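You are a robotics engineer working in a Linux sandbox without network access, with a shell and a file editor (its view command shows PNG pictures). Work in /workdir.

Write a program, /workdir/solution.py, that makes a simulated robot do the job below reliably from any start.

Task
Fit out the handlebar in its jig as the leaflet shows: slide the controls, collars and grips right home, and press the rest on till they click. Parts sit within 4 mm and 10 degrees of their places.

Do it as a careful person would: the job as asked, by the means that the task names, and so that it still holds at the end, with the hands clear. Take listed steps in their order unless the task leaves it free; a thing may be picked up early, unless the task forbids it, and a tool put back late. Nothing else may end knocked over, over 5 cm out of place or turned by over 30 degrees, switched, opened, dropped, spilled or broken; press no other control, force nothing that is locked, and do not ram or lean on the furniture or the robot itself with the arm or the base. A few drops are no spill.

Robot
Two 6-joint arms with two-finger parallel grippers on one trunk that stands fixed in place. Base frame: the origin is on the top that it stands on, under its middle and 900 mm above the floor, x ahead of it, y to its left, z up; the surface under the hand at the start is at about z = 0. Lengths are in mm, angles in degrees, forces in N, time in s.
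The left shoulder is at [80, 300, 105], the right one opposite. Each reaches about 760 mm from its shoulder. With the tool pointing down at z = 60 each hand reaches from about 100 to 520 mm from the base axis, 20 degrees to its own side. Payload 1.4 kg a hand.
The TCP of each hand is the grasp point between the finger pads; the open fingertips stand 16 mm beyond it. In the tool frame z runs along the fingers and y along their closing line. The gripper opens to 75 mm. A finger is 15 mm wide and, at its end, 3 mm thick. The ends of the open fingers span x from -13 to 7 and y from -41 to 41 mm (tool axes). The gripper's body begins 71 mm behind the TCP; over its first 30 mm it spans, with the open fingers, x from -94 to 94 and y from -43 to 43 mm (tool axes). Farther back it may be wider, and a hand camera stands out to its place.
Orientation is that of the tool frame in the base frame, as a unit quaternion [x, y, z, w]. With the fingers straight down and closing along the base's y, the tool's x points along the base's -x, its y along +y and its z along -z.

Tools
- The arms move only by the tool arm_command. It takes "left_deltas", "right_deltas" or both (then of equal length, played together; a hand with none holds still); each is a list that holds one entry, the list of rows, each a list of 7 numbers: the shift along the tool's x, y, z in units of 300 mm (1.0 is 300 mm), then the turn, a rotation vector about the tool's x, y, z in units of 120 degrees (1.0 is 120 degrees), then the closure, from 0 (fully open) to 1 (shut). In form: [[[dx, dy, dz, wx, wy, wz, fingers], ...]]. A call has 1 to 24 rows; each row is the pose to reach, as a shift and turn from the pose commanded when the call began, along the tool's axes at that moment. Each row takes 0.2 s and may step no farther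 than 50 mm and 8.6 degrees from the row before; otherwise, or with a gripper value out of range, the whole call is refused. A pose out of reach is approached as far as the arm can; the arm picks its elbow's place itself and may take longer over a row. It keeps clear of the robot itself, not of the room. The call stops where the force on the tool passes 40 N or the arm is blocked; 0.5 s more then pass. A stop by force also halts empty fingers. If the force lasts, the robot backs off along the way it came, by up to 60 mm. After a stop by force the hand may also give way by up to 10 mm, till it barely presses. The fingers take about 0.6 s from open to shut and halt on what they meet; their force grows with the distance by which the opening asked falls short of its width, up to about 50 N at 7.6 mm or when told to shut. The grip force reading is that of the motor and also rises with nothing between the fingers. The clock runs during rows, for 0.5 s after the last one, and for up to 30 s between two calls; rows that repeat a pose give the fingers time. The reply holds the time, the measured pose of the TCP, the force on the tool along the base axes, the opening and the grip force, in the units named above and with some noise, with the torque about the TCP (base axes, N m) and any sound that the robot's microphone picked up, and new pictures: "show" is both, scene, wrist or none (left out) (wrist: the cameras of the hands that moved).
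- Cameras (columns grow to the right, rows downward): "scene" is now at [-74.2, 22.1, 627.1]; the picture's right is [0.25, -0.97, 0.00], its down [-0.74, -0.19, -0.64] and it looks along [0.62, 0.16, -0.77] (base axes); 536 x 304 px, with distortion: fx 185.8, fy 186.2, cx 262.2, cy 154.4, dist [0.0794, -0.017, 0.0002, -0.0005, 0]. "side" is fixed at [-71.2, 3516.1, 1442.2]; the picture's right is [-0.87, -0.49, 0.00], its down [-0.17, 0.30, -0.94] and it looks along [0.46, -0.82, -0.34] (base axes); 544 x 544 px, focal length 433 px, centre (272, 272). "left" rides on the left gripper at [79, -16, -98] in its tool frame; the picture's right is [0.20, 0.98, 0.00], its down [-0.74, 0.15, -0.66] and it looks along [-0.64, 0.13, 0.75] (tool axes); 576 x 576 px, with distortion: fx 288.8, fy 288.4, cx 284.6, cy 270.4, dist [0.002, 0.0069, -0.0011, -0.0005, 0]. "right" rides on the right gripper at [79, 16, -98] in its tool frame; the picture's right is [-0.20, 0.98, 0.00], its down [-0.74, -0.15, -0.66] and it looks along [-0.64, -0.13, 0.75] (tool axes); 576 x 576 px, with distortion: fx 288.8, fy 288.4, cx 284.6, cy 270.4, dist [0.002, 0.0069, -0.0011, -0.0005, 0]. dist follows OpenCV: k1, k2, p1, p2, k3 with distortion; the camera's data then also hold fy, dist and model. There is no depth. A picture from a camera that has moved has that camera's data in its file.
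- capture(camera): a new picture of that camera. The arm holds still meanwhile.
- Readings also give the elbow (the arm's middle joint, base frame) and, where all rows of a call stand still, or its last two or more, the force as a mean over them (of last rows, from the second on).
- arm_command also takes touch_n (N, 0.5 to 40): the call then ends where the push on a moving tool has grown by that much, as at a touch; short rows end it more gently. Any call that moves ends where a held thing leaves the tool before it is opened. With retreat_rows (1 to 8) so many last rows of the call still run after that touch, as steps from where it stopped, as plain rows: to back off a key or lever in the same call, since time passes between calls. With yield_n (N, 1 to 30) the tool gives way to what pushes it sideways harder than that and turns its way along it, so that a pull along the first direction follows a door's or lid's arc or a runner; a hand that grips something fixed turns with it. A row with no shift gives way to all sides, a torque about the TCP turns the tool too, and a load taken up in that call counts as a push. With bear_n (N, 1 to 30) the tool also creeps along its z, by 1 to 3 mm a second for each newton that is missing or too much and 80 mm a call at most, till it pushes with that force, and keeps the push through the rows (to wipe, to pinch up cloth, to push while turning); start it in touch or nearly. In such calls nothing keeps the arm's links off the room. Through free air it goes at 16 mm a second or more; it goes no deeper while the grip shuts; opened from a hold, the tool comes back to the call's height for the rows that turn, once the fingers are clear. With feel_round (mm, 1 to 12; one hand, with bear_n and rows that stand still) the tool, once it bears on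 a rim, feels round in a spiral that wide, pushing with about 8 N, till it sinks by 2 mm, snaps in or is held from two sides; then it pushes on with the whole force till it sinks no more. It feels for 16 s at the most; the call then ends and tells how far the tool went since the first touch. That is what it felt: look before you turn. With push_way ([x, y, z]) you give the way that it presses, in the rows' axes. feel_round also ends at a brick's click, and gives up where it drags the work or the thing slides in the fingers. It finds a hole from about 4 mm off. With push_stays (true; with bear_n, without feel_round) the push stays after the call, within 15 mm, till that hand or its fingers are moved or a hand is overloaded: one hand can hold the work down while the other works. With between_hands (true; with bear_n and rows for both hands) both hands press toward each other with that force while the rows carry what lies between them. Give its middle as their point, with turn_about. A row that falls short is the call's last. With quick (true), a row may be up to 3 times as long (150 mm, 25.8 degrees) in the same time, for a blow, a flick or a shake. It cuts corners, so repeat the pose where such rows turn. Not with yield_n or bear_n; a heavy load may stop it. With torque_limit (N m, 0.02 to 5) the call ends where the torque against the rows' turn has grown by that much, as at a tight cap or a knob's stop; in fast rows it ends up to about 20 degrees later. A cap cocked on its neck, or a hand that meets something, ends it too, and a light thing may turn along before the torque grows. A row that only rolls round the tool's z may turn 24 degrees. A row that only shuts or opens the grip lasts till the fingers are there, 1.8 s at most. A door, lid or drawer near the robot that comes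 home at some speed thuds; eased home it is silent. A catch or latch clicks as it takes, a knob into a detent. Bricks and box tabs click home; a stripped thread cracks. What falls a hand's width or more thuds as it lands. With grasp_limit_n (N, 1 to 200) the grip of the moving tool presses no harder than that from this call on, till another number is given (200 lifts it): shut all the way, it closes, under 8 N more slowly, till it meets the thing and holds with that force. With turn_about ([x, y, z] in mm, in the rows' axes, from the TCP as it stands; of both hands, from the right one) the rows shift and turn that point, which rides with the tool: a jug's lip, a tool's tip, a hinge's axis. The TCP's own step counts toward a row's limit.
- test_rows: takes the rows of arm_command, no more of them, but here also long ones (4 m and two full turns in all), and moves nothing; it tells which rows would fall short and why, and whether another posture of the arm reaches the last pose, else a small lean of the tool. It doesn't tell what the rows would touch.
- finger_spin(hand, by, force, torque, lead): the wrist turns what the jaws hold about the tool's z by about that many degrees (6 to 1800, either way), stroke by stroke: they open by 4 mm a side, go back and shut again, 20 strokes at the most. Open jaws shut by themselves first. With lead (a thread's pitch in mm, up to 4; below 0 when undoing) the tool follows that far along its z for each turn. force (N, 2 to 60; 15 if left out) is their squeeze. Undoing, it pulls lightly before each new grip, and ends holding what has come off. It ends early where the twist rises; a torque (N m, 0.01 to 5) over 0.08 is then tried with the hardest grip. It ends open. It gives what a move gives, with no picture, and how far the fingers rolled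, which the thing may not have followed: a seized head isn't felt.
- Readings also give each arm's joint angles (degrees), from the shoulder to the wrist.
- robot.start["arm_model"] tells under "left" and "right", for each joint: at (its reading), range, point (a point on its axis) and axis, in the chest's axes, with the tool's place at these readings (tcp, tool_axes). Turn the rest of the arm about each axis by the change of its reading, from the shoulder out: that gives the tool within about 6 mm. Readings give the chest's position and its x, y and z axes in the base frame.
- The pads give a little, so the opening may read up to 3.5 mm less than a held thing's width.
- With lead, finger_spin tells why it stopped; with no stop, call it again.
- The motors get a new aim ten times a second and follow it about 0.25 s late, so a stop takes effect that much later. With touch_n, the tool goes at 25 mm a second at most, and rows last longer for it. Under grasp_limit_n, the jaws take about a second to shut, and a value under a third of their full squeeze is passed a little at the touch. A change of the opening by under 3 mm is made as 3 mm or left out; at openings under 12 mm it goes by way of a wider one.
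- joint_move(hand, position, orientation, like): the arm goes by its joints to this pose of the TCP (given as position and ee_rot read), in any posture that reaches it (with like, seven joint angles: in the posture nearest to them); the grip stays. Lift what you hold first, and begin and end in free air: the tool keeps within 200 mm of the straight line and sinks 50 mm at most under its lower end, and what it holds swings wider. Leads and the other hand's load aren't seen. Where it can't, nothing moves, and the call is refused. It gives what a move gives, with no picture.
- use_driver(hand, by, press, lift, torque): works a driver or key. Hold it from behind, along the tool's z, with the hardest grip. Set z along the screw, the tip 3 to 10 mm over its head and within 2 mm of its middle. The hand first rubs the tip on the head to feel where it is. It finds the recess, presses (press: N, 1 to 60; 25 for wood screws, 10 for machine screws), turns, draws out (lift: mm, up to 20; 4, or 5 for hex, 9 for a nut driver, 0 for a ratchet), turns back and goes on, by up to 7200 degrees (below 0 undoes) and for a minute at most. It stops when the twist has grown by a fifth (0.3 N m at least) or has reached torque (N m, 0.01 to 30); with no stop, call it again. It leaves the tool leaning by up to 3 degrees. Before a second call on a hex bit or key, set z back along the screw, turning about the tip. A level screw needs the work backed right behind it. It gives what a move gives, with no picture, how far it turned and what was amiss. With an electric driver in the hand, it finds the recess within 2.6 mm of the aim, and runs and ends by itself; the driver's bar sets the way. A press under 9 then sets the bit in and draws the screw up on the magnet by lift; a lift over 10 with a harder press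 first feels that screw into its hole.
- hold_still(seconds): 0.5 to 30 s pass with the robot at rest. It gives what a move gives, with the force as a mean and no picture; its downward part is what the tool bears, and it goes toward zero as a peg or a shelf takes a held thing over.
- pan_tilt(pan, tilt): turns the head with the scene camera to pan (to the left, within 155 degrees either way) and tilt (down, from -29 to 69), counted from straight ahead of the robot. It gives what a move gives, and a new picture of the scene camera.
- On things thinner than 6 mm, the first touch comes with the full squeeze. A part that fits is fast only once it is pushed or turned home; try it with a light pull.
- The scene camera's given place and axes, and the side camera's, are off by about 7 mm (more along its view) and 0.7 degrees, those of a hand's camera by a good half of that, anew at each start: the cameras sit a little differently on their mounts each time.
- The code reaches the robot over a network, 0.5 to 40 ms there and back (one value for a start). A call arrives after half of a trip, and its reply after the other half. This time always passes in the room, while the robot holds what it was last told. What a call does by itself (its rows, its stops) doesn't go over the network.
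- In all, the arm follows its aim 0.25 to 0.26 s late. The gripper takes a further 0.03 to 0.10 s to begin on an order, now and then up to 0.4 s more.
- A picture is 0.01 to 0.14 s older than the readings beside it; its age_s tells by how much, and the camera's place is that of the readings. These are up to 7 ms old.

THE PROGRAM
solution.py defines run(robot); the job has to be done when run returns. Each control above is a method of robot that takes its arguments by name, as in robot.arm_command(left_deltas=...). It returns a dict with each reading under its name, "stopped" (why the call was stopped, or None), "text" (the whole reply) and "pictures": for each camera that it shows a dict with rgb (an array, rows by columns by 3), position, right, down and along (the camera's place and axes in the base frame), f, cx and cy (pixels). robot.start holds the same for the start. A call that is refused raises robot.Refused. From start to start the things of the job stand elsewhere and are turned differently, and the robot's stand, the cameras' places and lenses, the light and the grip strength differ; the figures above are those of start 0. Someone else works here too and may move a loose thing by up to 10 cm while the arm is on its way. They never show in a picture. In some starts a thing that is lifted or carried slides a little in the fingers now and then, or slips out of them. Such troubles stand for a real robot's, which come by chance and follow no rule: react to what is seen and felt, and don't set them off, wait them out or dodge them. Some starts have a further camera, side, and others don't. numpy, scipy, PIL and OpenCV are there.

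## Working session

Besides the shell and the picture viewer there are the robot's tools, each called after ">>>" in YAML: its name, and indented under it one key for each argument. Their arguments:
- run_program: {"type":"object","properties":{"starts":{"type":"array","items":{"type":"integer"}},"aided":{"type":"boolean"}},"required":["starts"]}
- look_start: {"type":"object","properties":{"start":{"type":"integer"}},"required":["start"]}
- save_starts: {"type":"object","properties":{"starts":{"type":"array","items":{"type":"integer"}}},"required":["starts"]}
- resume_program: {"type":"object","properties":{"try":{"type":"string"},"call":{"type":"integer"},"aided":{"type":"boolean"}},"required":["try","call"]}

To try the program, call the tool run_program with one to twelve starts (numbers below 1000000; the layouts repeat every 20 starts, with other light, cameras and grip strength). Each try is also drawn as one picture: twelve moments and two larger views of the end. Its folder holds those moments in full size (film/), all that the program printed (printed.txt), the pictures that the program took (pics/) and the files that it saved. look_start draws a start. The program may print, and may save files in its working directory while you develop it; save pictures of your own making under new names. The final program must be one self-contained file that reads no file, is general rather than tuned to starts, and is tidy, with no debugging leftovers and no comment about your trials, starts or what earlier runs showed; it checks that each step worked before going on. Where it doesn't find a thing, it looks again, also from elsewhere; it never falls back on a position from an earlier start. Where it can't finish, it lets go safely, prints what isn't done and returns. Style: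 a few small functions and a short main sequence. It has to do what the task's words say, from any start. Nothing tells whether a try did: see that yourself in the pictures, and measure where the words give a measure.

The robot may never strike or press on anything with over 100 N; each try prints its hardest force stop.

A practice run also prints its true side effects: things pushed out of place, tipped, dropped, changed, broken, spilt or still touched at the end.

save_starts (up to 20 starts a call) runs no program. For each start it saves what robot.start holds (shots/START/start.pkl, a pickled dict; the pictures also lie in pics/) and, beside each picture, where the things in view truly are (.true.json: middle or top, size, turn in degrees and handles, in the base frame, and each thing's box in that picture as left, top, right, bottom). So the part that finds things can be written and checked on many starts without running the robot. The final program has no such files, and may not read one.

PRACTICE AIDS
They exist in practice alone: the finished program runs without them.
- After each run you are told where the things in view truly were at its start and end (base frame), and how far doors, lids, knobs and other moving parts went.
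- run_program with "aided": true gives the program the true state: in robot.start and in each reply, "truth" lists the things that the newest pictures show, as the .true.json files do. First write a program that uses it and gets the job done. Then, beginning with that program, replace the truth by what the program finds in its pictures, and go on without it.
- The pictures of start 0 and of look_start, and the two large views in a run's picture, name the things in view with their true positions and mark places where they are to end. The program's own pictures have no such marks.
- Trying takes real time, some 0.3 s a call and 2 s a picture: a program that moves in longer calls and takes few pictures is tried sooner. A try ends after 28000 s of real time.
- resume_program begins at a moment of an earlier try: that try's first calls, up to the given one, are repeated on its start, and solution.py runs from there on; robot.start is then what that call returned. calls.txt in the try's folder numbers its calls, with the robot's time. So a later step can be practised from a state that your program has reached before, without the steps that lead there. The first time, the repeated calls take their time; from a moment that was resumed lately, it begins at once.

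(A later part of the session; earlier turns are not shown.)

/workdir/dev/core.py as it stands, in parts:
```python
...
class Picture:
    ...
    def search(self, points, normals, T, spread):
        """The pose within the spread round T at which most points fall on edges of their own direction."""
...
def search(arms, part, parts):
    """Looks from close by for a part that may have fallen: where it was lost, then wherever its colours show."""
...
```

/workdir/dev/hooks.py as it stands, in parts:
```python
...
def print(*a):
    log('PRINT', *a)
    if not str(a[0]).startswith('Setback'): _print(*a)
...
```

```bash
cd /workdir; cat src/b_things.py; cat dev/t125.py; cat mk.sh
```

```text
# ---------------------------------------------------------------- the hand, the jig and the parts

def finger(side):
    sections = [(-69, 0, 0, 3, 0), (-69, -94, 6.3, 3, 27), (-58, -90, 6.3, 3, 26), (-45, -60.3, 6.3, 3.1, 19),
                (-10.3, -28.6, 6.3, 0.8, 6.7), (16, -5.4, 6.7, -0.1, 2.6), (16, 0, 0, 1, 0)]
    return Shape(loft([[(x1, side * (gap + thick), z), (x0, side * (gap + thick), z), (x0, side * gap, z),
                        (x1, side * gap, z)][::side] for z, x0, x1, gap, thick in sections]))


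FINGERS = {side: finger(side) for side in (1, -1)}
PALM = Shape(box(-94, 8, 50, -101, -62), lathe([(0, -210), (38, -210), (38, -101), (0, -101)], (-44, 0, 0)))
CAMERA = Shape(box(-13, 13, 13, -24, 2))
FINGERTIP, FINGER_CORNER, WRIST = pose((0.6, 0, 16)), pose((6, 0, 16)), np.array([-44, 0, -166])


def fingers(opening):
    return [(shape, pose((0, side * opening / 2, 0))) for side, shape in FINGERS.items()]


def hand(opening):
    return fingers(opening) + [(PALM, np.eye(4))]


MAT = -82.0          # height of the mat under the bar
TABLE = -94.0        # height of the table that the mat's board and the robot stand on
AHEAD = 178.0        # foot of the leaflet, which leans back by 1 in 5
LEAFLET = -250, 170  # its right and its left edge
TUBE_END = 208.0     # end of the bar's tube, out of which a tapered plug stands
BAR_END = 210.0
RIM = 5.2            # height of the rims round the sockets

JIG = Shape(
    rounded_box(-51.5, 42, 34, -19.3, 12, 2),
    rounded_box(42, 82, 54, -9.5, -4.5, 1.5),
    lathe([(0, -TUBE_END), (11, -TUBE_END), (11, TUBE_END), (0, TUBE_END)], axis="y", start=np.arccos(8.5 / 11)),
    lathe([(0, -BAR_END), (8.1, -BAR_END), (9.3, -TUBE_END)], axis="y"),
    lathe([(9.3, TUBE_END), (8.1, BAR_END), (0, BAR_END)], axis="y"),
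    lathe([(0, -56), (15, -56), (15, -34)], axis="y"),
    lathe([(15, 34), (15, 56), (0, 56)], axis="y"),
    oblong([(28.1, 23.1, 12), (28.1, 23.1, 16.3), (25.9, 20.9, 16.3), (25.9, 20.9, 12)], (6, 0, 0)),
    oblong([(10.2, 10.2, -4.5), (10.2, 10.2, 0.3), (7.8, 7.8, 0.3), (7.8, 7.8, -4.5)], (67, 0, 0)),
    lathe([(9.7, 12), (9.7, 16.3), (7.8, 16.3), (7.8, 12)], (-40, 0, 0)),
    *[lathe([(9.7, -4.5), (9.7, -0.6), (7.7, -0.6), (7.7, -4.5)], (66.8, y, 0)) for y in (42, -42)],
    *[box(-0.3, 12.3, 1.1, 11, 12.2, y) for y in (-6, -2, 2, 6)])

BACKDROP = Shape(box(-33, 33, 33, MAT, -19),             # the jig's post and the leaflet
                 loft([[(x + 3, LEAFLET[1], z), (x, LEAFLET[1], z), (x, LEAFLET[0], z), (x + 3, LEAFLET[0], z)]
                       for x, z in ((AHEAD - 4, MAT), (AHEAD + 46, MAT + 250))]))

BAR_DOTS = np.array([(0, side * y, 8.5) for side in (1, -1) for y in range(65, 205, 27)])
JIG_COLOURS = [(BAR_DOTS, (1.05, 1.05, 1.1)),
               (np.r_[BAR_DOTS[::2] + (24, 0, 0), BAR_DOTS[1::2] - (24, 0, 8)], (0.53, 0.67, 0.75)),
               (np.array([(x, y, 12) for x in (-45, -20, 5, 30) for y in (-28, 28)]), (0.56, 0.59, 0.64))]


def rubber(width):
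    """A grip that the fingers have squashed to this width."""
    quads, edges, sides = tube(16.3, 12.6, 50)
    scale = (np.clip(width / 32.4, 0.7, 1), 1, 1)
    return Shape((quads * scale, edges * scale, sides))


RING, FOOT = tube(15.7, 12.1, 8.8, flat=9.7), box(-7.6, 7.6, 7.6, -25.6, -14.5)
SWITCH = Shape(RING, FOOT, box(-24.1, -12.9, 8.4, -3.1, 13.6), box(-24, -13.9, 5.7, 13.6, 18.5))
BELL = Shape(lathe(dome(18.6, 18.8, 23.7, 34.5)), RING, FOOT, box(-26.8, -10, 3.9, 11.8, 14.6))
THROTTLE = Shape(RING, FOOT, box(-35.3, -14.5, 8.6, -8.3, -3.8))
BRAKE = Shape(rod([(37.3, 4.6, 1.6), (45.2, 31.4, 1.6), (40.1, 71.2, 1.6), (42.1, 104, 1.6)], 4.6),
              RING, box(14.5, 41.9, 7.5, -5.1, 4.6), FOOT)
BLADE = pose((44.6, 36, 1.6)) @ turn("z", 5)             # where the brake lever's blade can be pinched
COLLAR = Shape(tube(15.7, 11.9, 4.8))
GRIP = rubber(32.4)
CAP = Shape(lathe([(0, 0), (12.7, 0), (12.7, -7), (15.9, -7), (15.9, 5), (14, 7), (0, 7)], axis="y"))
DISPLAY = Shape(box(-19.9, -13.7, 15.3, 13, 13.8), box(-24.7, 24.7, 19.9, 0, 13.7), box(-21.7, 21.7, 16.8, 13, 13.75))
COVER = Shape(oblong([(29, 24.2, 16.1), (29, 24.2, 0), (31.9, 26.9, 0), (31.9, 26.9, 16.5), (23, 18.1, 16.5),
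                      (23, 18.1, 16.1), (29, 24.2, 16.1), (29, 24.2, 0)]))
KEY = Shape(lathe([(0, 0), (6.95, 0), (6.95, 13.35), (5.4, 14), (0, 14)]))
LAMP = Shape(lathe([(0, -16), (11.2, -16), (15.8, -12), (15.8, 14.9), (13.2, 16), (0, 16)], axis="x"),
             box(-6.8, 6.8, 6.8, -23, -14))
SIGNAL = Shape(lathe(dome(10.1, 6.1, 16, 22.7)), lathe([(0, 0.5), (5.6, 0.5), (5.6, 6.1)]))


class Part:
    """A part with the colours of its first solids, its place, its height over the mat, and the holds that it allows."""

    def __init__(self, name, shape, colours, home, height, holds):
        self.name, self.shape, self.colours, self.home, self.holds = name, shape, colours, home, holds
        self.lying = pose((0, 0, MAT + height))
        self.on_bar = norm(home[[0, 2], 3]) < 1
        self.way = np.array([0, -np.sign(home[1, 3]), 0]) if self.on_bar else -UP
        self.entry = TUBE_END - abs(home[1, 3]) - shape.skin[:, 1].min() if self.on_bar else RIM
        along = self.way @ home[:3, :3]
        self.nose = along * (shape.skin @ along).max()
        self.soft, self.round, self.clicks = shape is GRIP, shape in (KEY, SIGNAL), shape is CAP or not self.on_bar
        self.cradled, self.spins = shape not in (DISPLAY, COVER, KEY), np.array([1, 1, 0.01 if self.round else 1])
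        self.slack, self.grey = {DISPLAY: 12, COVER: 20, LAMP: 20}.get(shape, 16), np.ptp(colours[0]) < 0.1
        self.rolls, self.middle = shape in (COLLAR, GRIP, CAP), shape.skin.mean(0)
        self.pose, self.found_at, self.taken_at, self.lost_at, self.goal = None, None, None, None, home
        self.due, self.caught, self.fitted, self.fallen, self.tipped = False, False, False, False, False
        self.tries, self.presses, self.heard, self.shunned = 0, 0, 0, []

    def unsure(self, mm, degrees):
        """Covariance of its pose where it rests. The brake lever's weight tips it; a round part shows no spin."""
        if self.engaged():
            return doubt(1 + 1.5 * abs(self.way), self.spins * (3, 3 + 5 * (self.shape is BRAKE), 3))
        if self.tipped:
            axes = np.kron(np.eye(2), self.pose[:3, :3])
            return axes.T @ doubt((mm, mm, 1), (2, 2, degrees)) @ axes
        return doubt((mm, mm, 1), self.spins * (0.7, 0.7 + 5 * (self.shape is BRAKE), degrees))

    def levelled(self):
        """Its pose with the scatter of the measurement taken out, where it is in its fitting or on the mat."""
        if self.engaged():
            return self.before_home(1 if self.clicks else self.shortfall())
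        if self.tipped or self.pose[2, 3] > self.lying[2, 3] + 20:
            return self.pose
        return pose((*self.pose[:2, 3], 0)) @ turn("z", 0 if self.round else heading(self.pose)) @ self.lying

    def before_home(self, distance):
        return shifted(self.home, -self.way * distance)

    def at_rest(self):
        """Its pose once it is fitted: a ring hangs in its play, and the brake lever droops."""
        height = -0.6 * (not self.clicks) if self.on_bar else 0.6
        return shifted(self.home, UP * height) @ turn("y", 10 * (self.shape is BRAKE))

    def shortfall(self):
        """How far it still has to go along its way."""
        return (self.home[:3, 3] - self.pose[:3, 3]) @ self.way

    def engaged(self):
        """Whether the bar or its socket has caught it, and it is still there."""
        if not self.caught or self.pose is None:
            return False
        return self.shortfall() < self.entry + 3 and norm(np.cross(self.pose[:3, 3] - self.home[:3, 3], self.way)) < 7

    def forget(self, fallen=False):
        """Drops its pose, unless it is caught in its place. If it was lost before, it may have fallen over."""
        if not self.engaged():
            self.fallen = fallen or self.lost_at is not None
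            self.pose, self.lost_at, self.caught = None, carry(self.pose, self.middle)[:2], False

    def rolled(self, up):
        """The turn that brings its top toward this direction, if it is alike all round the bar."""
        return turn("y", np.degrees(np.arctan2(up[0], up[2])) * self.rolls)

    def upright(self, T):
        return (T @ self.rolled(T[2]))[2, 2] > 0.99 - 0.02 * self.round and abs(T[2, 3] - self.lying[2, 3]) < 3.5

    def settle(self, T):
        """Takes over a pose found after a fall. Of ends that look alike, the one toward the robot is the outer one."""
        T = T @ self.rolled(T[2])
        if self.shape in (COLLAR, GRIP) and T[:3, 1] @ (self.home[:3, 1] - (1.5, 0, 0)) < 0:
            T = T @ turn("z", 180)
        self.pose, self.fallen, self.tipped = T, True, not self.upright(T)
        self.remember()

    def remember(self):
        """Notes where it was first found."""
        if self.pose is not None and self.found_at is None:
            self.found_at = self.taken_at = self.levelled()

    def tumbles(self):
        """Its poses on the mat: upright, and tipped every way, in the finer steps the lower it then lies."""
        turns = [turn("x", np.degrees(np.arccos(1 - k / 300))) @ turn("z", 137.5 * k) for k in range(601)]
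        turns = [T @ pose(-self.middle) for T in turns]
        poses = [shifted(T, UP * (MAT + 2 - carry(T, self.shape.skin)[:, 2].min())) for T in turns]
        kept = poses[:1]
        for rank, T in enumerate(sorted(poses, key=lambda T: carry(T, self.middle)[2])):
            if all(norm(T[2, :3] - other[2, :3]) > 0.17 + rank / 1200 for other in kept):
                kept.append(T)
        return kept

    def dots(self):
        """Some points of each coloured solid, with its colour."""
        return [(skin[RANDOM.choice(len(skin), 24)], colour) for skin, colour in zip(self.shape.skins, self.colours)]

    def cradle(self):
        """Points on the frame that it lay in, and on the block that the brake lever rested on."""
        low = self.shape.skin[carry(self.lying, self.shape.skin)[:, 2] < MAT + 9]
        (x, y, _), floor = low.max(0) + 4, MAT - self.lying[2, 3]
        block = [box(33, 53, 10, floor, -3, 70)] * (self.shape is BRAKE)
        return carry(self.found_at, Shape(box(-x, x, y, floor, floor + 6), *block).skin)

    def seated(self):
        return norm(self.pose[:3, 3] - self.home[:3, 3]) < 4

    def astray(self):
        """Whether it lies loose, away from where it was first found."""
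        loose = self.pose is not None and not (self.cradled or self.caught)
        return loose and norm(self.pose[:3, 3] - self.found_at[:3, 3]) > 10

    def toppled(self):
        """Whether a fall may have left it so that its usual holds won't do."""
        return self.fallen and not self.caught and (self.tipped or self.cradled)

    def pinches(self):
        """Holds from above, as it lies, that have the part midway between the fingers; the deep ones first."""
        waists, found = [pose(carry(self.holds[0][0], FINGERTIP[:3, 3]) * (1, 0, 1))], []
        yaws = range(0, 360, 30 if self.round or self.shape is BELL else 90)
        if self.shape is BRAKE:
            waists, yaws = [BLADE @ turn("y", spin) @ pose(-7 * UP) for spin in range(-40, 41, 10)], [-90]
        for depth, waist, yaw, lean in product((1, -2), waists, yaws, range(-55, 56, 5)):
            hold = waist @ pointing(yaw, lean) @ pose((0, 0, depth)) @ inv(FINGERTIP)
            x, y, z = carry(inv(hold), self.shape.skin).T
            y, (_, roll, height, _) = y[(abs(z + 1) < 17) & (x < 6.7) & (x > 0.88 * z - 19.5)], (self.pose @ hold)[2]
            if height < -0.55 and abs(roll) < 0.35 and len(y) and abs(y.max() + y.min()) < 2.5:
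                found.append((hold, np.ptp(y)))
        return found

    def choices(self):
        """The ways to take it, with makeshift ones if it is astray; or to set the shut fingers on it for its click."""
        (x, y, top), leans = self.shape.skin.max(0), (0, 15, 30, -15, 45)
        if self.toppled():
            return self.holds + self.pinches()
        if self.astray():
            return self.holds + [hold for roll in (0, 10, -10) for end in (0, 1, -1) for hold in
                                 holds((0, end * (y - 5), 8), 2 * x, [-90, 90], leans, roll)
                                 + holds((end * (x - 5), 0, 8), 2 * y, [0], leans, roll)]
        if not (self.clicks and self.engaged()):
            return self.holds
        if self.on_bar:
            return holds((0, 5.5, -4), 31.4, [-90], [20, 14])
        return holds((0, 0, top + 5), 0, range(0, 360, 30), [6, 12, 18], by=FINGER_CORNER)


def holds(place, width, yaws, leans, roll=0, by=FINGERTIP):
    """Poses of the tool that bring its fingertips to a place in a part's frame, with the widths held, best first."""
    return [(pose(place) @ pointing(yaw, lean, roll) @ inv(by), width) for lean in leans for yaw in yaws]


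def leaflet():
    """The parts in the leaflet's order."""
    def pair(name, shape, colours, y, hold):
        return [Part(f"{side} {name}", shape, colours, turn("z", yaw) @ pose((0, y, 0)), 16.6, hold)
                for side, yaw in (("right", 180), ("left", 0))]
    leans, round_about = (10, 15, 20, 25, 30, 0), range(-120, 121, 15)
    iron, steel = (0.38, 0.4, 0.43), (0.64, 0.66, 0.7)
    return [
        Part("light switch", SWITCH, [(0.17, 0.36, 0.58)], pose((0, -65, 0)), 26,
             holds((-4.2, 0, -6), 39.8, [90], [23, 20, 28], 2)),
        Part("bell", BELL, [(0.72, 0.61, 0.3)], pose((0, 65, 0)), 26, holds((0, 0, 19), 37.2, [-90], [15])),
        Part("throttle", THROTTLE, [(0.68, 0.14, 0.09)], pose((0, -83, 0)), 26,
             holds((-10, 0, -12), 51.4, [90], [38])),
        Part("brake lever", BRAKE, [(0.8, 0.82, 0.85), iron, steel], pose((0, 83, 0)), 26,
             holds((13.3, 1.2, -7.5), 58.8, [-90], [36, 34])),
        *pair("collar", COLLAR, [(0.14, 0.48, 0.29)], 97, holds((0, 2, -3), 31.4, [-90], [30, 20, 10])),
        *pair("grip", GRIP, [(0.62, 0.39, 0.21)], 152, holds((0, 0, -7), 32.6, [-90], [20])),
        *pair("end cap", CAP, [(0.54, 0.13, 0.08)], BAR_END,
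              holds((0, 4.3, -2.7), 31.4, [-90], [18, 13]) + holds((0, 4.3, -1.5), 31.4, [-90], [16])),
        Part("display", DISPLAY, [(0.48, 0.91, 0.63)], pose((6, 0, 12)), 0.4,
             holds((0, 0, 10.7), 49.6, [-90], leans, 2.5) + holds((0, 0, 10.7), 49.6, [90], leans, -2.5)
             + holds((0, 0, 10.3), 39.8, [0, 180], leans)),
        Part("cover", COVER, [(0.99, 0.62, 0.43)], pose((6, 0, 12)), 1,
             holds((0, 0, 7), 53.8, [0, 180], leans) + holds((0, 0, 7), 63.8, [-90, 90], leans)),
        Part("key", KEY, [(0.31, 0.62, 0.45)], pose((-40, 0, 12)), 1.7,
             holds((0, 0, 10), 13.6, round_about, leans[:4])),
        Part("lamp", LAMP, [(0.16, 0.17, 0.18)], pose((67, 0, 18.5)), 24,
             holds((0, 0, -5), 32, [-90, 90], leans) + holds((0, 0, -6), 31.6, [0, 180], leans)),
        *[Part(f"{side} signal", SIGNAL, [(0.92, 0.74, 0.37)], pose((66.8, y, -4.5)), 1.2,
               holds((0, 0, 10), 19.2, round_about, leans[:5])) for side, y in (("right", -42), ("left", 42))]]


def steps(parts):
    """The parts one by one, but the end caps together: pressed against each other, they don't push the jig along."""
    caps = [part for part in parts if part.shape is CAP]
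    return [caps if part in caps else [part] for part in parts if part is not caps[1]]
import sys; sys.argv=['x']; exec(open('/workdir/dev/t104.py').read().split("if __name__")[0])
def test(name, side, yaw, lean):
    part = stage(name); arm = arms[side]; tree = obstacles(parts, part)
    hold, w = holds((0, 0, 10), 19.2 if 'signal' in name else 13.6, [yaw], [lean])[0]; arm.held, arm.hold = None, inv(hold)
    foot = part.shape.skin[part.shape.skin[:, 2] < part.nose[2] + 0.1, :2].max(0)
    def dipped(edge):
        slope, nose = np.minimum(1.5 / foot, 0.12) * edge, carry(part.home, part.nose)
        return pose(nose + UP * (RIM - 1.5)) @ twist((0, 0, 0, -slope[1], slope[0], 0)) @ pose(-nose) @ part.home
    back, aside = unit((part.home @ hold)[:2, :2].T)
    for edge in (-1.4 * back, 1.4 * back):
        T = dipped(edge); wall = np.r_[edge, 0]
        print(name, side, yaw, lean, 'edge', edge, 'lean %.0f' % np.degrees(np.arccos(-(T @ hold)[2, 2])), 'lee %.0f' % arm.leeway(T @ hold), *[detail(arm, shifted(T, s) @ hold, w, tree) for s in (UP * 6, -3.5 * wall - 1.5 * UP, wall)])
test('right signal', 'right', 75, 10); test('right signal', 'right', 60, 10); test('right signal', 'right', 45, 10); test('right signal', 'right', 30, 10); test('right signal', 'right', 75, 20); test('left signal', 'left', -75, 30); test('key', 'right', 15, 25)
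#!/bin/bash
cd /workdir; cat src/[a-g]_*.py > dev/core.py
if [ -n "$1" ]; then cat dev/core.py dev/hooks.py dev/$1.py > solution.py; else cat src/*.py > solution.py; fi
python -m py_compile solution.py
```

```bash
cd /workdir; ls runs/045_start1025 | head; wc runs/045_start1025/calls.txt; sed -n '1,3p;600,602p' runs/045_start1025/calls.txt | cut -c1-400; cat dev/rp.py | head -40; cat dev/idx.py; cat runs/045_start1025/printed.txt
```

```text
calls.txt
film
film.png
pics
printed.txt
solution.py
  676  2704 16252 runs/045_start1025/calls.txt
1 3.0 s arm_command
2 6.0 s arm_command
3 7.0 s arm_command
600 1332.6 s arm_command
601 1334.6 s arm_command
602 1335.5 s arm_command
# helpers for recorded runs: Run(name).shot(call) / .picture(call) / .fits ; CLI: rp.py out scale cols [-f] run:call[:x0,y0,x1,y1] ...
import pickle,sys,os,glob
exec(open('/workdir/dev/core.py').read()); np.set_printoptions(precision=1,suppress=True,linewidth=220)
def v6(T):
    v = between(np.eye(4), T); return np.r_[v[:3], np.degrees(v[3:])]
def shapes(g): return [((FINGERS[n] if n in FINGERS else globals()[n]),T) for n,T in g if n is not None]
class Run:
    def __init__(s,name):
        s.dir=f'/workdir/runs/{name}'; d=pickle.load(open(s.dir+'/rec.pkl','rb')); s.rec,s.fits=d['rec'],d['fits']
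        files=sorted((f for f in glob.glob(s.dir+'/pics/*.png') if not os.path.basename(f).startswith('000')),key=lambda f:(int(os.path.basename(f).split('_')[0]),f))
        calls=[(i+1,c) for i,(n,k,r) in enumerate(s.rec) for c in sorted(r.get('pictures') or {})]
        s.files=dict(zip(calls,files)); s.side={i:c for i,c in calls}
        if len(calls)!=len(files): print('pics',len(files),'calls',len(calls))
    def shot(s,call,side=None):
        side=side or s.side[call]; return dict(s.rec[call-1][2]['pictures'][side],rgb=cv2.imread(s.files[call,side])[...,::-1].copy())
    def picture(s,call,side=None): return Picture(s.shot(call,side))
def overlay(P,items,sc,box=None):
    x0,y0,x1,y1=box or (0,0,*P.size); im=cv2.resize(P.rgb[y0:y1,x0:x1,::-1],None,fx=sc,fy=sc,interpolation=cv2.INTER_CUBIC)
    for group,T,others,col in items:
        pts,_=P.visible(group,T,others)
        for u,v in (P.project(carry(T,pts))-(x0,y0)+0.5)*sc: cv2.circle(im,(int(u),int(v)),0 if sc<1.5 else 1,col,-1)
    return im[::-1,::-1].copy()
def sheet(out,ims,cols):
    H=max(i.shape[0] for i in ims); W=max(i.shape[1] for i in ims); ims=[cv2.copyMakeBorder(i,0,H-i.shape[0],0,W-i.shape[1],0) for i in ims]
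    while len(ims)%cols: ims.append(np.zeros_like(ims[0]))
    cv2.imwrite(out,np.vstack([np.hstack(ims[r:r+cols]) for r in range(0,len(ims),cols)]))
if __name__=='__main__':
    a=sys.argv[1:]; fit='-f' in a; a=[x for x in a if x!='-f']; runs={}; ims=[]; box=None
    for spec in a[3:]:
        p=spec.split(':')
        if p[0]: name=p[0]
        R=runs.get(name) or runs.setdefault(name,Run(name)); call=int(p[1])
        if len(p)>2: box=tuple(map(int,p[2].split(',')))
        items=[(shapes(f['group']),f['out'][0],shapes(f['others']),(0,255,255) if f['group'][0][0]=='JIG' else (255,0,255)) for f in R.fits if f['call']==call and fit]
        im=overlay(R.picture(call),items,float(a[1]),box); cv2.putText(im,f'{name[-2:]}:{call}',(3,14),0,0.5,(0,255,255),1); ims.append(im)
    sheet(a[0],ims,int(a[2]))
# idx.py run lo hi : picture file numbers with the calls (1-s looks) they belong to, by order
import sys,glob,os
d='/workdir/runs/'+sys.argv[1]; F=sorted(glob.glob(d+'/pics/*.png'),key=lambda f:int(os.path.basename(f).split('_')[0]))[4:]
print(' '.join(os.path.basename(f).replace('_left.png','L').replace('_right.png','R') for f in F[int(sys.argv[2]):int(sys.argv[3]) or None]))
Not fitted: lamp
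```

```bash
cd /workdir; python dev/idx.py 045_start1025 560 640 | cut -c1-170 | head -70; ls runs/045_start1026 runs/045_start1026/film
```

```text
runs/045_start1026:
calls.txt
film
film.png
pics
printed.txt
solution.py

runs/045_start1026/film:
00_0s.png
01_34s.png
02_99s.png
03_161s.png
04_228s.png
05_327s.png
06_456s.png
07_626s.png
08_843s.png
09_1043s.png
10_1221s.png
11_1406s.png
```

```bash
cd /workdir; awk '$1>=505{printf "%s:%.1f%s ", $1, $2-p, ($4=="arm_command"?"":"("substr($4,1,4)")")} {p=$2}' runs/045_start1025/calls.txt | fold -w 200; echo; ls runs/045_start1025/pics/*.png | xargs -n1 basename | sort -n | tail -75 | sed 's/_left.png/L/;s/_right.png/R/' | tr '\n' ' '
```

```text
505:0.9 506:5.1 507:4.1 508:0.9 509:4.4 510:1.0 511:4.6 512:1.0 513:4.4 514:5.4 515:0.9 516:4.4 517:1.0 518:1.4 519:2.4 520:0.9 521:3.7 522:0.9 523:2.0 524:1.0 525:4.5 526:1.0 527:4.3 528:1.0 529:1.5 
530:4.8 531:5.3 532:1.0 533:5.3 534:1.2 535:0.9 536:3.1 537:0.9 538:4.2 539:1.0 540:4.2 541:1.0 542:4.3 543:1.0 544:2.8 545:5.4 546:0.7 547:4.4 548:5.3 549:1.2 550:1.1 551:0.8(join) 552:1.1 553:0.8(jo
in) 554:2.7 555:1.0 556:6.6 557:7.6 558:2.9 559:1.0 560:5.0 561:0.9 562:4.5 563:0.9 564:4.5 565:4.9 566:0.9 567:1.5 568:2.5 569:1.0 570:6.2 571:1.0 572:2.2 573:0.9 574:4.4 575:0.9 576:4.4 577:1.0 578:
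2.6 579:4.9 580:4.8 581:4.7 582:1.0 583:2.4 584:1.6 585:1.5 586:1.6 587:1.1 588:0.8(join) 589:1.3 590:0.8(join) 591:2.6 592:0.9 593:6.1 594:1.0 595:4.5 596:1.0 597:4.5 598:2.4 599:0.9 600:1.6 601:2.0 
602:0.9 603:1.7 604:0.9 605:2.1 606:1.0 607:4.7 608:0.9 609:4.7 610:0.9 611:4.4 612:1.0 613:1.8 614:4.9 615:4.8 616:4.4 617:0.9 618:1.8 619:1.4 620:1.3 621:1.4 622:1.5 623:1.2 624:0.7(join) 625:1.4 62
6:0.7(join) 627:2.4 628:0.9 629:10.4 630:1.0 631:4.7 632:4.9 633:1.0 634:4.4 635:1.0 636:1.6 637:2.2 638:1.0 639:1.7 640:0.9 641:2.1 642:1.0 643:4.2 644:1.0 645:2.3 646:4.7 647:4.2 648:4.6 649:0.9 650
:1.9 651:1.4 652:1.3 653:1.6 654:1.1 655:0.8(join) 656:1.3 657:0.8(join) 658:2.3 659:1.0 660:3.1 661:0.9 662:1.6 663:0.9 664:2.9 665:0.9 666:1.8 667:3.5 668:5.5 669:2.8 670:4.1 671:0.8(join) 672:1.3 6
73:0.8(join) 674:2.3 675:1.0 676:3.7 
471R 473R 478R 487R 489R 494R 496R 499R 501R 503R 505R 510R 521R 524L 526L 529L 531L 534L 536L 538L 540L 543L 548L 558L 561R 563R 565R 569R 571R 574R 576R 578R 580R 582R 589R 591R 594R 596R 598R 610R 614L 617L 619L 622L 625L 627L 629L 631L 633L 638L 649L 651L 653L 656L 659L 661L 663L 665L 667L 669L 675L 686L 688L 691L 693L 696L 698L 700L 702L 708L 718L 720L 722L 724L 734L 
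```

View /workdir/runs/045_start1026/film.png

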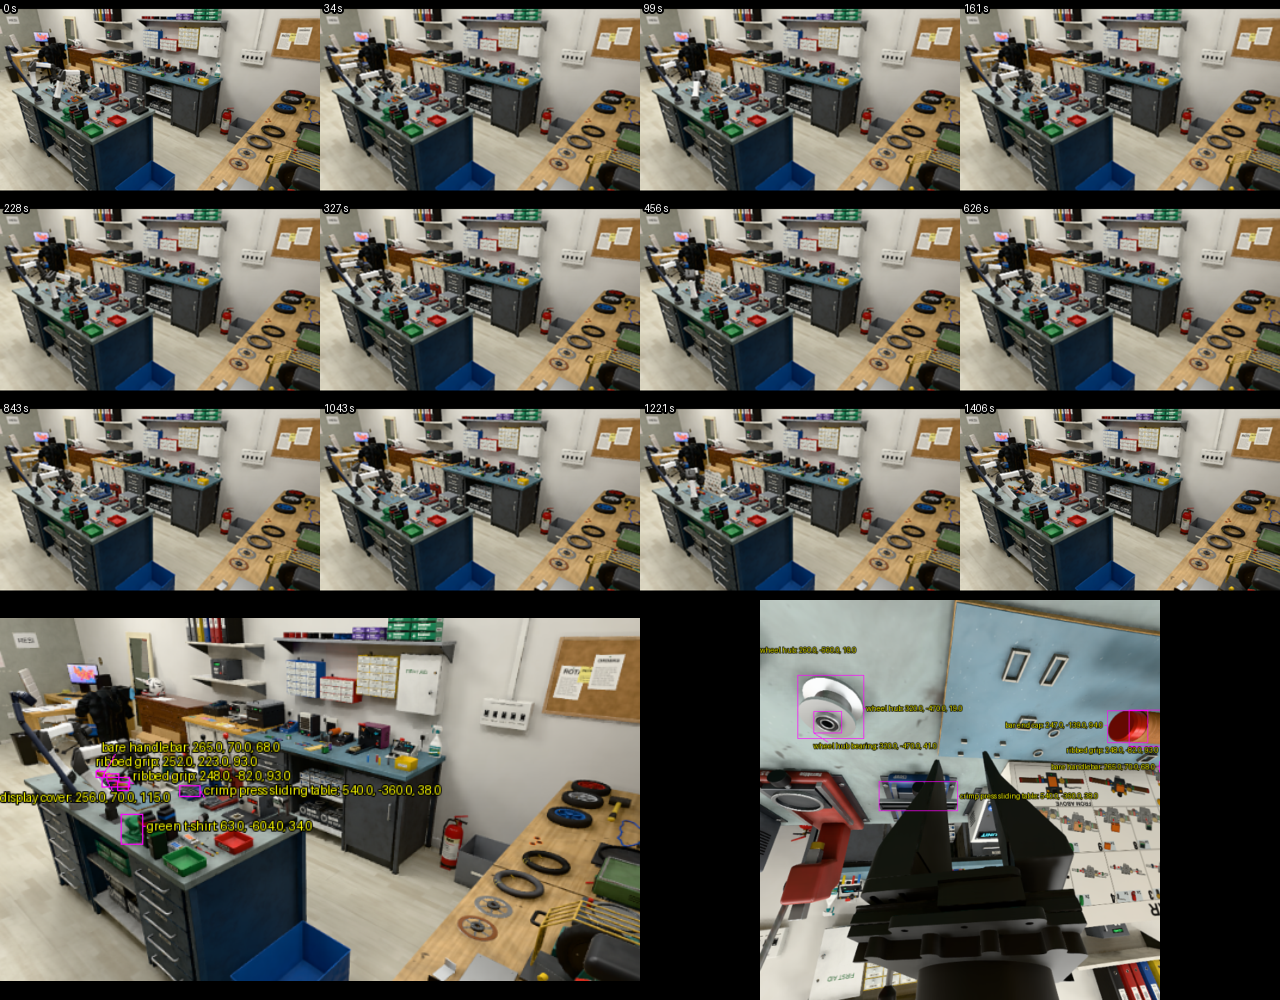

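```bash
cd /workdir; cat dev/mo.py; for s in 1024 1026 1028 1029 1034; do echo -n "$s: "; ls runs/045_start$s/pics/*.png | xargs -n1 basename | sort -n | tail -16 | sed 's/_left.png/L/;s/_right.png/R/' | tr '\n' ' '; echo; done; grep -h -i "plan.*right signal\|right signal.*hold" runs/04[0-4]*/printed.txt | cut -c1-150 | head -30
```

```text
# mo.py out scale cols run:call ... : plain montage of the program's pictures (turned upright)
import sys,glob,cv2,numpy as np
out,sc,cols=sys.argv[1],float(sys.argv[2]),int(sys.argv[3]); T=[]
for a in sys.argv[4:]:
    r,c=a.split(':'); f=glob.glob(f'/workdir/runs/{r}/pics/{int(c):03d}_*.png')[0]
    im=cv2.resize(cv2.imread(f)[::-1,::-1],None,fx=sc,fy=sc,interpolation=cv2.INTER_AREA); cv2.putText(im,r[-4:]+':'+c,(2,14),0,0.5,(0,255,255)); T.append(im)
while len(T)%cols: T.append(T[0]*0)
cv2.imwrite(out,np.vstack([np.hstack(T[i:i+cols]) for i in range(0,len(T),cols)]))
1024: 660L 662L 665L 668L 670L 672L 675L 678L 680L 682L 687L 700L 702L 704L 706L 716L 
1026: 640L 642L 646R 649R 651R 653R 656R 658R 660R 662R 667R 676R 680L 682L 684L 694L 
1028: 678R 680R 682R 684R 686R 688R 694R 704R 708L 710L 712L 722L 724L 726L 728L 738L 
1029: 603L 606L 608L 611L 613L 615L 621L 631L 633L 636L 638L 648L 650L 652L 654L 664L 
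1034: 612L 614L 616L 619L 622L 624L 629L 642L 644L 646L 648L 658L 660L 662L 664L 675L 
```

```bash
cd /workdir; export OMP_NUM_THREADS=1 OPENBLAS_NUM_THREADS=1; sed -n 1,200p dev/t104.py | head -40; timeout 100 python dev/t125.py 2>&1 | cut -c1-220
```

```text
# clearances of candidate holds
import pickle,sys,os
exec(open('/workdir/dev/core.py').read())
np.set_printoptions(precision=1,suppress=True,linewidth=200)
KNOWN=eval(open('/workdir/dev/hooks.py').read().split('KNOWN = ')[1].split('}')[0]+'}')
class R: start=pickle.load(open('/workdir/shots/0/start.pkl','rb')); Refused=Exception
parts=leaflet(); arms={s:Arm(R,s,parts) for s in ('right','left')}
for a in arms.values(): a.base=pose((-250,-70,TABLE))
def stage(name):
    k=[p.name for p in parts].index(name)
    for i,p in enumerate(parts):
        p.pose=p.at_rest() if i<k else pose(np.r_[np.subtract(KNOWN[p.name],(250,70)),0],p.home[:3,:3])@p.lying
    return parts[k]
def detail(arm,T,op,tree):
    out=[]
    for sh,at in hand(op)+[(CAMERA,arm.mount)]:
        P=carry(T@at,sh.skin); out.append(min(tree.query(P)[0].min(),(P[:,2]-MAT).min(),before_leaflet(P).min()))
    return np.array(out)
def show(name,side,hs,tag=''):
    p=stage(name); arm=arms[side]; tree=obstacles(parts,p)
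    for hold,w in hs:
        s,e=p.pose@hold,p.home@hold
        print(name,tag,'tip',(hold@FINGERTIP)[:3,3],'lean %d'%round(np.degrees(np.arccos(-hold[2,2]))),'| pick',detail(arm,s,gape(w,p.slack),tree),'lee %.0f'%arm.leeway(s),'| home',detail(arm,e,w-1,tree),detail(arm,e,gape(w,10),tree)[:2],'lee %.0f'%arm.leeway(e,p.way*28*p.clicks))
if __name__=='__main__': exec(sys.argv[1])
right signal right 75 10 edge [0.4 1.4] lean 0 lee -2 [  5.3  10.3  58.4 102.1] [ 3.9  8.4 50.9 94.5] [ 0.3  5.9 52.4 96.3]
right signal right 75 10 edge [-0.4 -1.4] lean 20 lee 15 [15.3 15.5 65.8 69. ] [ 7.8  8.3 57.1 61.7] [ 9.4  9.8 60.7 63. ]
right signal right 60 10 edge [0.7 1.2] lean 0 lee -3 [  4.3  15.6  55.2 100.9] [ 2.6  8.4 50.9 93.3] [ 0.5 10.  52.4 95. ]
right signal right 60 10 edge [-0.7 -1.2] lean 20 lee 15 [13.4 15.6 60.4 66.8] [ 6.6  8.2 52.  59.5] [ 9.4  9.8 55.3 60.7]
right signal right 45 10 edge [1. 1.] lean 0 lee -3 [ 4.6 15.9 43.3 98.9] [ 2.9  8.5 45.3 91.6] [ 1.1 10.  41.1 92.8]
right signal right 45 10 edge [-1. -1.] lean 20 lee 15 [12.  15.6 57.1 68.8] [ 6.1  8.2 49.5 60.7] [ 9.3  9.8 51.2 63.2]
right signal right 30 10 edge [1.2 0.7] lean 0 lee -2 [ 6.1 15.9 38.5 92.2] [ 4.3  8.5 41.2 86. ] [ 2.4 10.  36.1 86.3]
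right signal right 30 10 edge [-1.2 -0.7] lean 20 lee 15 [11.8 15.6 57.  68.6] [ 7.   8.2 49.5 60. ] [ 9.5  9.8 51.  63.4]
right signal right 75 20 edge [0.4 1.4] lean 10 lee 11 [ 9.6 15.1 64.3 86.1] [ 8.   8.6 57.8 78.5] [ 5.4  9.9 58.1 80.2]
right signal right 75 20 edge [-0.4 -1.4] lean 30 lee 19 [15.  14.8 64.4 48.7] [ 7.1  7.2 57.1 41.3] [ 9.2  9.4 58.4 42.6]
left signal left -75 30 edge [ 0.4 -1.4] lean 20 lee 21 [15.3 13.1 52.5 66. ] [ 7.8  8.5 44.8 58.4] [ 9.3  9.6 46.7 60.1]
left signal left -75 30 edge [-0.4  1.4] lean 40 lee 25 [13.7 13.7 39.5 21.6] [ 6.1  6.  31.1 14.4] [ 8.3  8.3 34.2 15.7]
key right 15 25 edge [1.4 0.4] lean 15 lee 12 [  9.7   6.2  81.7 133.4] [  7.6   6.8  75.8 132.1] [  6.2   2.2  75.5 128.4]
key right 15 25 edge [-1.4 -0.4] lean 35 lee 17 [ 13.8  10.6  84.8 128.2] [  6.1   3.8  75.8 120.8] [  8.    7.8  80.6 126.9]
```

```bash
cd /workdir; python dev/mo.py /tmp/ends.png 0.62 4 045_start1024:700 045_start1024:716 045_start1026:676 045_start1026:694 045_start1028:704 045_start1028:738 045_start1029:631 045_start1029:664 045_start1034:642 045_start1034:675 045_start1026:680 045_start1028:724; grep -h "right signal" runs/043*/printed.txt | cut -c1-140 | head -14; cat dev/hooks.py | grep -n "plan_hold" -A6 | head -30
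```

```text
Not fitted: lamp, right signal, left signal
Not fitted: brake lever, right collar, left collar, right grip, left grip, right end cap, left end cap, display, cover, key, lamp, right sig
Not fitted: brake lever, right collar, left collar, right grip, left grip, right end cap, left end cap, display, cover, key, lamp, right sig
Not fitted: brake lever, right collar, left collar, right grip, left grip, right end cap, left end cap, display, cover, key, lamp, right sig
66:wrap('plan_hold', planned); wrap('reach_for', None, lambda *a: LAST.update(reach=1))
67-def tried(c, part, view):
68-    miss, ray = part.pose[:3, 3] - part.before_home(1.3)[:3, 3], unit(part.pose[:3, 3] - view.camera[:3, 3]); side = unit(np.cross(ray, UP))
69-    if not part.on_bar: log('TRY', part.name, '|', 0, int(c), part.tries, part.heard, '%.1f %.1f %.1f' % (miss @ ray, miss @ side, miss @ np.cross(side, ray)), '| [0. 0.]', truth(part), 'z', part.pose[2, 3].round(1))
70-wrap('has_caught', tried)
71-for _n in ('pick', 'thread', 'slide', 'press', 'let_go', 'insert', 'recover', 'survey', 'park', 'inspect', 'put_away', 'back_up', 'straighten', 'lay_down', 'drag'):
72-    if _n in globals(): wrap(_n, None, None if _n == 'park' else lambda *a, _n=_n: log('>>', _n))
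```

View /tmp/ends.png

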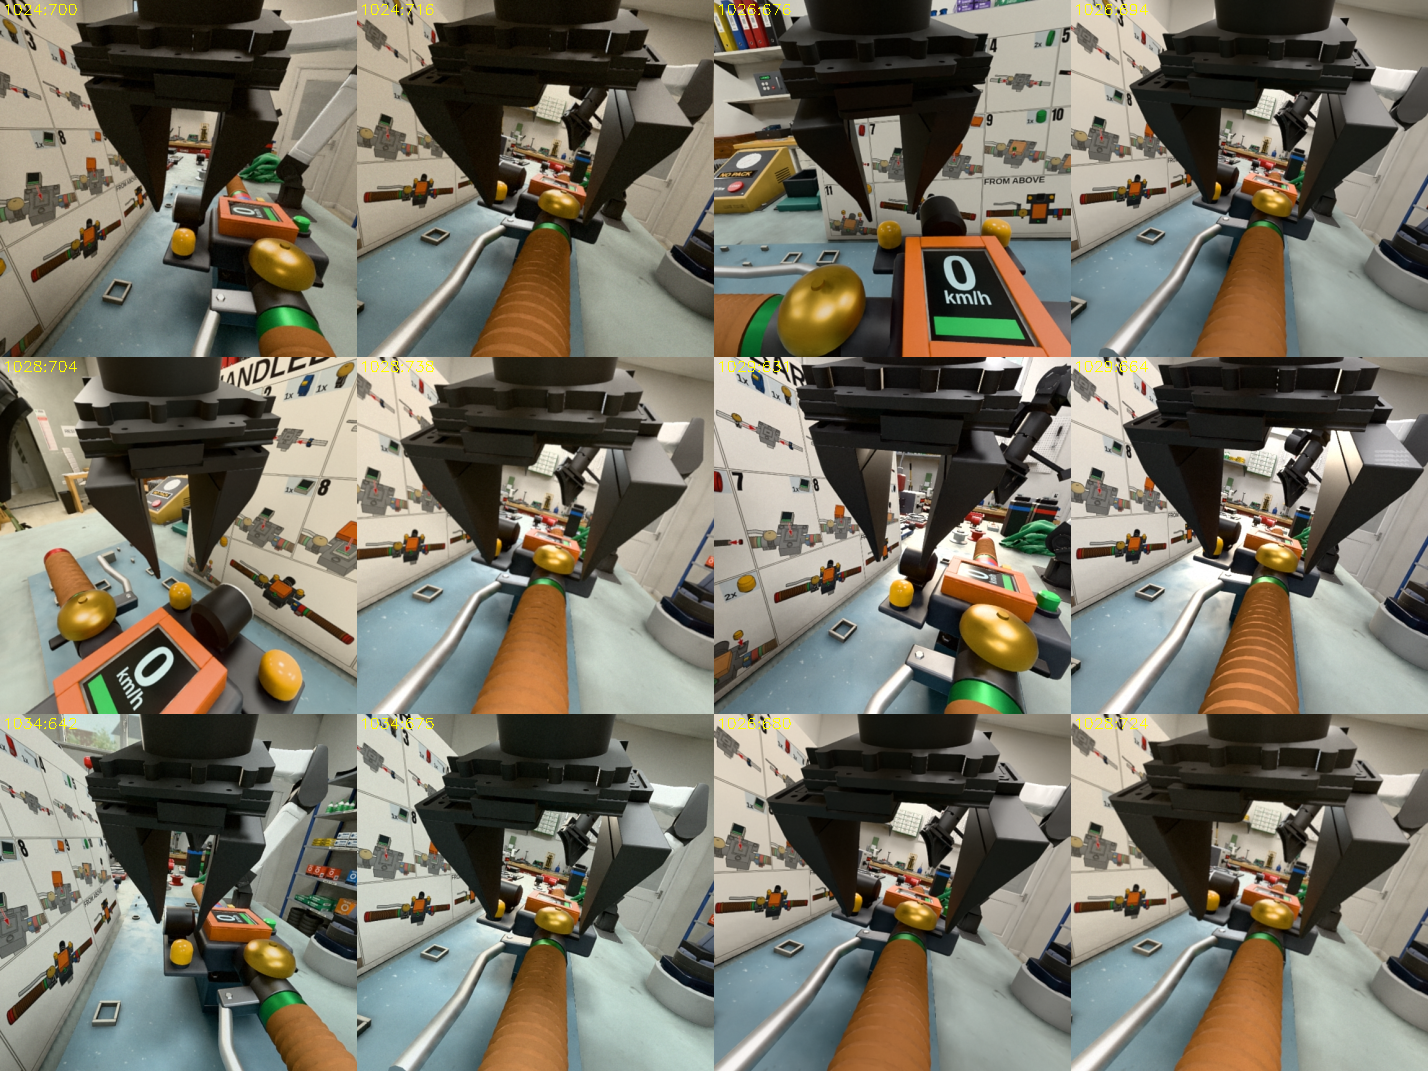

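```bash
cd /workdir; ls runs/042*/ | head -8; sed -n 55,66p dev/hooks.py | cut -c1-260; for d in runs/03[5-9]* runs/04[0-4]*; do [ -f $d/log.txt ] && grep -h -i "plan" $d/log.txt | grep "signal" ; done | cut -c1-130 | head -8
```

```text
runs/042_start157/:
falls.pkl
log.txt
pics
printed.txt
solution.py
states.pkl

wrap('see_part', lambda out, arm, part, *a: tell(arm, part, 'seen' if out else 'UNSEEN'))
def found(out, part, *a):
    LAST['finding'] = False
    if not out: return log('MISSING', part.name)
    e = min((part.pose[:2, 3] - np.subtract(v, (250, 70)) for k, v in KNOWN.items() if k == part.name or 'signal' in k and 'signal' in part.name), key=norm)
    log('found', part.name, e, round((heading(part.pose) - heading(part.home) + 180) % 360 - 180))
wrap('find', found, lambda *a: LAST.update(finding=True))
def planned(out, arm, part, parts):
    if not LAST.pop('reach', 0) or not out[0]: return
    hold, w = part.choices()[out[1]]
    log('PLAN', part.name, arm.side, 't', LAST['r'].get('time'), 'lean', round(np.degrees(np.arccos(-hold[2, 2]))), 'yaw', [round(np.degrees(np.arctan2(-T[0, 1], T[1, 1]))) for T in (part.pose @ hold, out[2] @ hold)], w, 'merit %.2f' % out[0], '' if out[2] is 
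wrap('plan_hold', planned); wrap('reach_for', None, lambda *a: LAST.update(reach=1))
[607] PLAN right signal right t 1300.2 lean 25 yaw [135, 75] 19.2 merit 0.86 
[643] PLAN left signal left t 1384.7 lean 25 yaw [-150, -90] 19.2 merit 1.12 
[531] PLAN right signal right t 1141.8 lean 30 yaw [90, 75] 19.2 merit 0.85 
[571] PLAN left signal left t 1235.2 lean 25 yaw [-150, -90] 19.2 merit 1.12 
[514] PLAN right signal right t 1098.6 lean 10 yaw [105, 90] 19.2 merit 1.34 
[549] PLAN left signal left t 1181.6 lean 30 yaw [-75, -75] 19.2 merit 0.96 
[518] PLAN right signal right t 1112.1 lean 30 yaw [-45, 30] 19.2 merit 0.87 
[569] PLAN left signal right t 1236.0 lean 20 yaw [45, 60] 19.2 merit 0.64 
```

```bash
cd /workdir; cat > dev/t126.py <<'E'
import glob,re,collections
S=collections.defaultdict(list)
for f in sorted(glob.glob('/workdir/runs/0[34]*/log.txt')):
    L=open(f).read().split('\n'); cur=None
    for l in L:
        m=re.search(r'PLAN (.*?) (right|left) t \S+ lean (\d+) yaw \[(-?\d+), (-?\d+)\]',l)
        if m:
            cur=[m[1],m[2],int(m[3]),int(m[5]),0,f]
            if 'signal' in m[1] or m[1]=='key': S[m[1],m[2],int(m[3])].append(cur)
        elif cur and '>> insert' in l: cur[4]+=1
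for k in sorted(S):
    v=[c for c in S[k] if c[4]]
    print(k,len(v),'inserts',dict(sorted(collections.Counter(c[4] for c in v).items())),'yaws',dict(sorted(collections.Counter(c[3] for c in v).items())))
E
python dev/t126.py
```

```text
('key', 'left', 12) 0 inserts {} yaws {}
('key', 'left', 25) 0 inserts {} yaws {}
('key', 'left', 31) 0 inserts {} yaws {}
('key', 'right', 10) 6 inserts {1: 5, 4: 1} yaws {60: 6}
('key', 'right', 15) 1 inserts {1: 1} yaws {60: 1}
('key', 'right', 20) 1 inserts {1: 1} yaws {0: 1}
('key', 'right', 25) 7 inserts {1: 4, 2: 1, 3: 1, 4: 1} yaws {15: 7}
('key', 'right', 30) 0 inserts {} yaws {}
('left signal', 'left', 25) 5 inserts {1: 5} yaws {-105: 1, -90: 4}
('left signal', 'left', 30) 1 inserts {1: 1} yaws {-75: 1}
('left signal', 'right', 20) 1 inserts {1: 1} yaws {60: 1}
('right signal', 'left', 30) 0 inserts {} yaws {}
('right signal', 'right', 10) 1 inserts {1: 1} yaws {90: 1}
('right signal', 'right', 25) 2 inserts {1: 2} yaws {75: 2}
('right signal', 'right', 30) 10 inserts {1: 5, 2: 5} yaws {30: 6, 75: 4}
```

```bash
cd /workdir; sed -i 's#0\[34\]\*#0[1234]*#' dev/t126.py; python dev/t126.py | grep signal; grep -h "PLAN right signal" runs/0[234]*/log.txt | awk '{print $5,$9,$12}' | sort | uniq -c; cat dev/sim.py | head -50 | cut -c1-200
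```

```text
('left signal', 'left', 10) 1 inserts {14: 1} yaws {0: 1}
('left signal', 'left', 20) 9 inserts {1: 8, 2: 1} yaws {-105: 3, -90: 6}
('left signal', 'left', 25) 27 inserts {1: 24, 2: 3} yaws {-105: 8, -90: 19}
('left signal', 'left', 30) 26 inserts {1: 24, 2: 2} yaws {-105: 9, -90: 1, -75: 15, 0: 1}
('left signal', 'right', 20) 2 inserts {1: 1, 6: 1} yaws {60: 2}
('left signal', 'right', 30) 19 inserts {2: 1, 3: 2, 4: 6, 5: 3, 6: 1, 7: 1, 8: 2, 11: 1, 34: 1, 36: 1} yaws {0: 11, 30: 2, 90: 6}
('right signal', 'left', 10) 0 inserts {} yaws {}
('right signal', 'left', 12) 0 inserts {} yaws {}
('right signal', 'left', 30) 0 inserts {} yaws {}
('right signal', 'right', 10) 29 inserts {1: 18, 2: 1, 4: 5, 5: 3, 36: 1, 40: 1} yaws {75: 7, 90: 21, 105: 1}
('right signal', 'right', 15) 5 inserts {1: 5} yaws {75: 3, 105: 2}
('right signal', 'right', 20) 8 inserts {1: 2, 4: 3, 5: 1, 36: 2} yaws {60: 6, 90: 2}
('right signal', 'right', 25) 14 inserts {1: 14} yaws {75: 14}
('right signal', 'right', 30) 38 inserts {1: 21, 2: 15, 9: 1, 15: 1} yaws {30: 20, 75: 18}
      1 left 0.0000 of
      1 left 10 -60]
      1 left 12 -60]
      3 left 30 -75]
      2 right 0.0000 of
      2 right 10 105]
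      1 right 10 15]
      7 right 10 75]
      7 right 10 90]
      2 right 15 105]
      3 right 15 75]
     16 right 25 75]
     19 right 30 30]
     19 right 30 75]
# offline kinematic stand-in: perfect arm, no pictures; checks planning only.  usage: sim.py exp [start]
import pickle,time,sys,os
os.chdir('/tmp')
exec(open('/workdir/dev/core.py').read())
class R:
    start=pickle.load(open('/workdir/shots/%s/start.pkl'%(sys.argv[2] if len(sys.argv)>2 else 0),'rb')); Refused=Exception
_course=Arm.course; ROWS=[0]; N=[0]
def course(s,path,pace,force=np.zeros(3),shake=0):
    c=_course(s,path,pace,force,shake); s.next=np.array(path[-1]); P=[s.chain(a)[0] for a in [s.aim,*c]]; ROWS[0]+=len(c)+5; N[0]+=1+len(c)//22
    st=np.array([between(A,B) for A,B in zip(P,P[1:])]); assert norm(st[:,:3],axis=1).max()<50 and norm(st[:,3:],axis=1).max()<0.15,st
    m=np.degrees(np.minimum(c-s.limits[:,0],s.limits[:,1]-c).min(0))
    if m.min()<0.1: print('   AT LIMIT',m,force)
    if norm(force)==36 and VERB: print('   36N load deg',np.degrees(s.load(s.next,force)),'margin',m)
    if np.ndim(pace) and VERB: print('   travel',s.side,len(c),'rows top',max(s.tool(q)[2,3] for q in path).round(),'to',s.tool(s.next)[:3,3],round(s.leeway(s.tool(s.next))))
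    s.f=norm(force); return c
Arm.course=course; VERB='-v' in sys.argv
def play(courses,wait=0,**o):
    for a,c in courses.items():
        a.aim=c[-1]; a.q=getattr(a,'next',a.q); a.opening=a.asked or max(a.width-1.5,0)
        if a.work and getattr(a,'f',0)>=30 and ('-p' not in sys.argv or not a.width): a.work.heard=1
class View:
    def __init__(s,arm): ROWS[0]+=4; N[0]+=1; s.camera=arm.tool()@arm.mount
    def measure(s,shape,guess,*a): return guess,1
    def shown(s,*a): return 1
def stand(s): ROWS[0]+=4; N[0]+=1; s.aim=s.q
Arm.stand=stand
def see_jig(*a): pass
def has_caught(*a): return True
def find_jig(arm,view): arm.base=pose((-250,-70,TABLE)); arm.located=True
def find(p,*a): p.pose=pose(np.r_[np.subtract(KNOWN[p.name],(250,70)),0],p.home[:3,:3])@p.lying; return True
exec(open('/workdir/dev/hooks.py').read()); exec(open(f'/workdir/dev/{sys.argv[1]}.py').read())
def log(*a):
    if a[0] in('PLAN','SETBACK in'): _print('t%.0f n%d'%(ROWS[0]*0.2,N[0]),*a)
t0=time.time(); experiment(R); print('sim s',ROWS[0]*0.2,'calls',N[0],'cpu',time.time()-t0)
```

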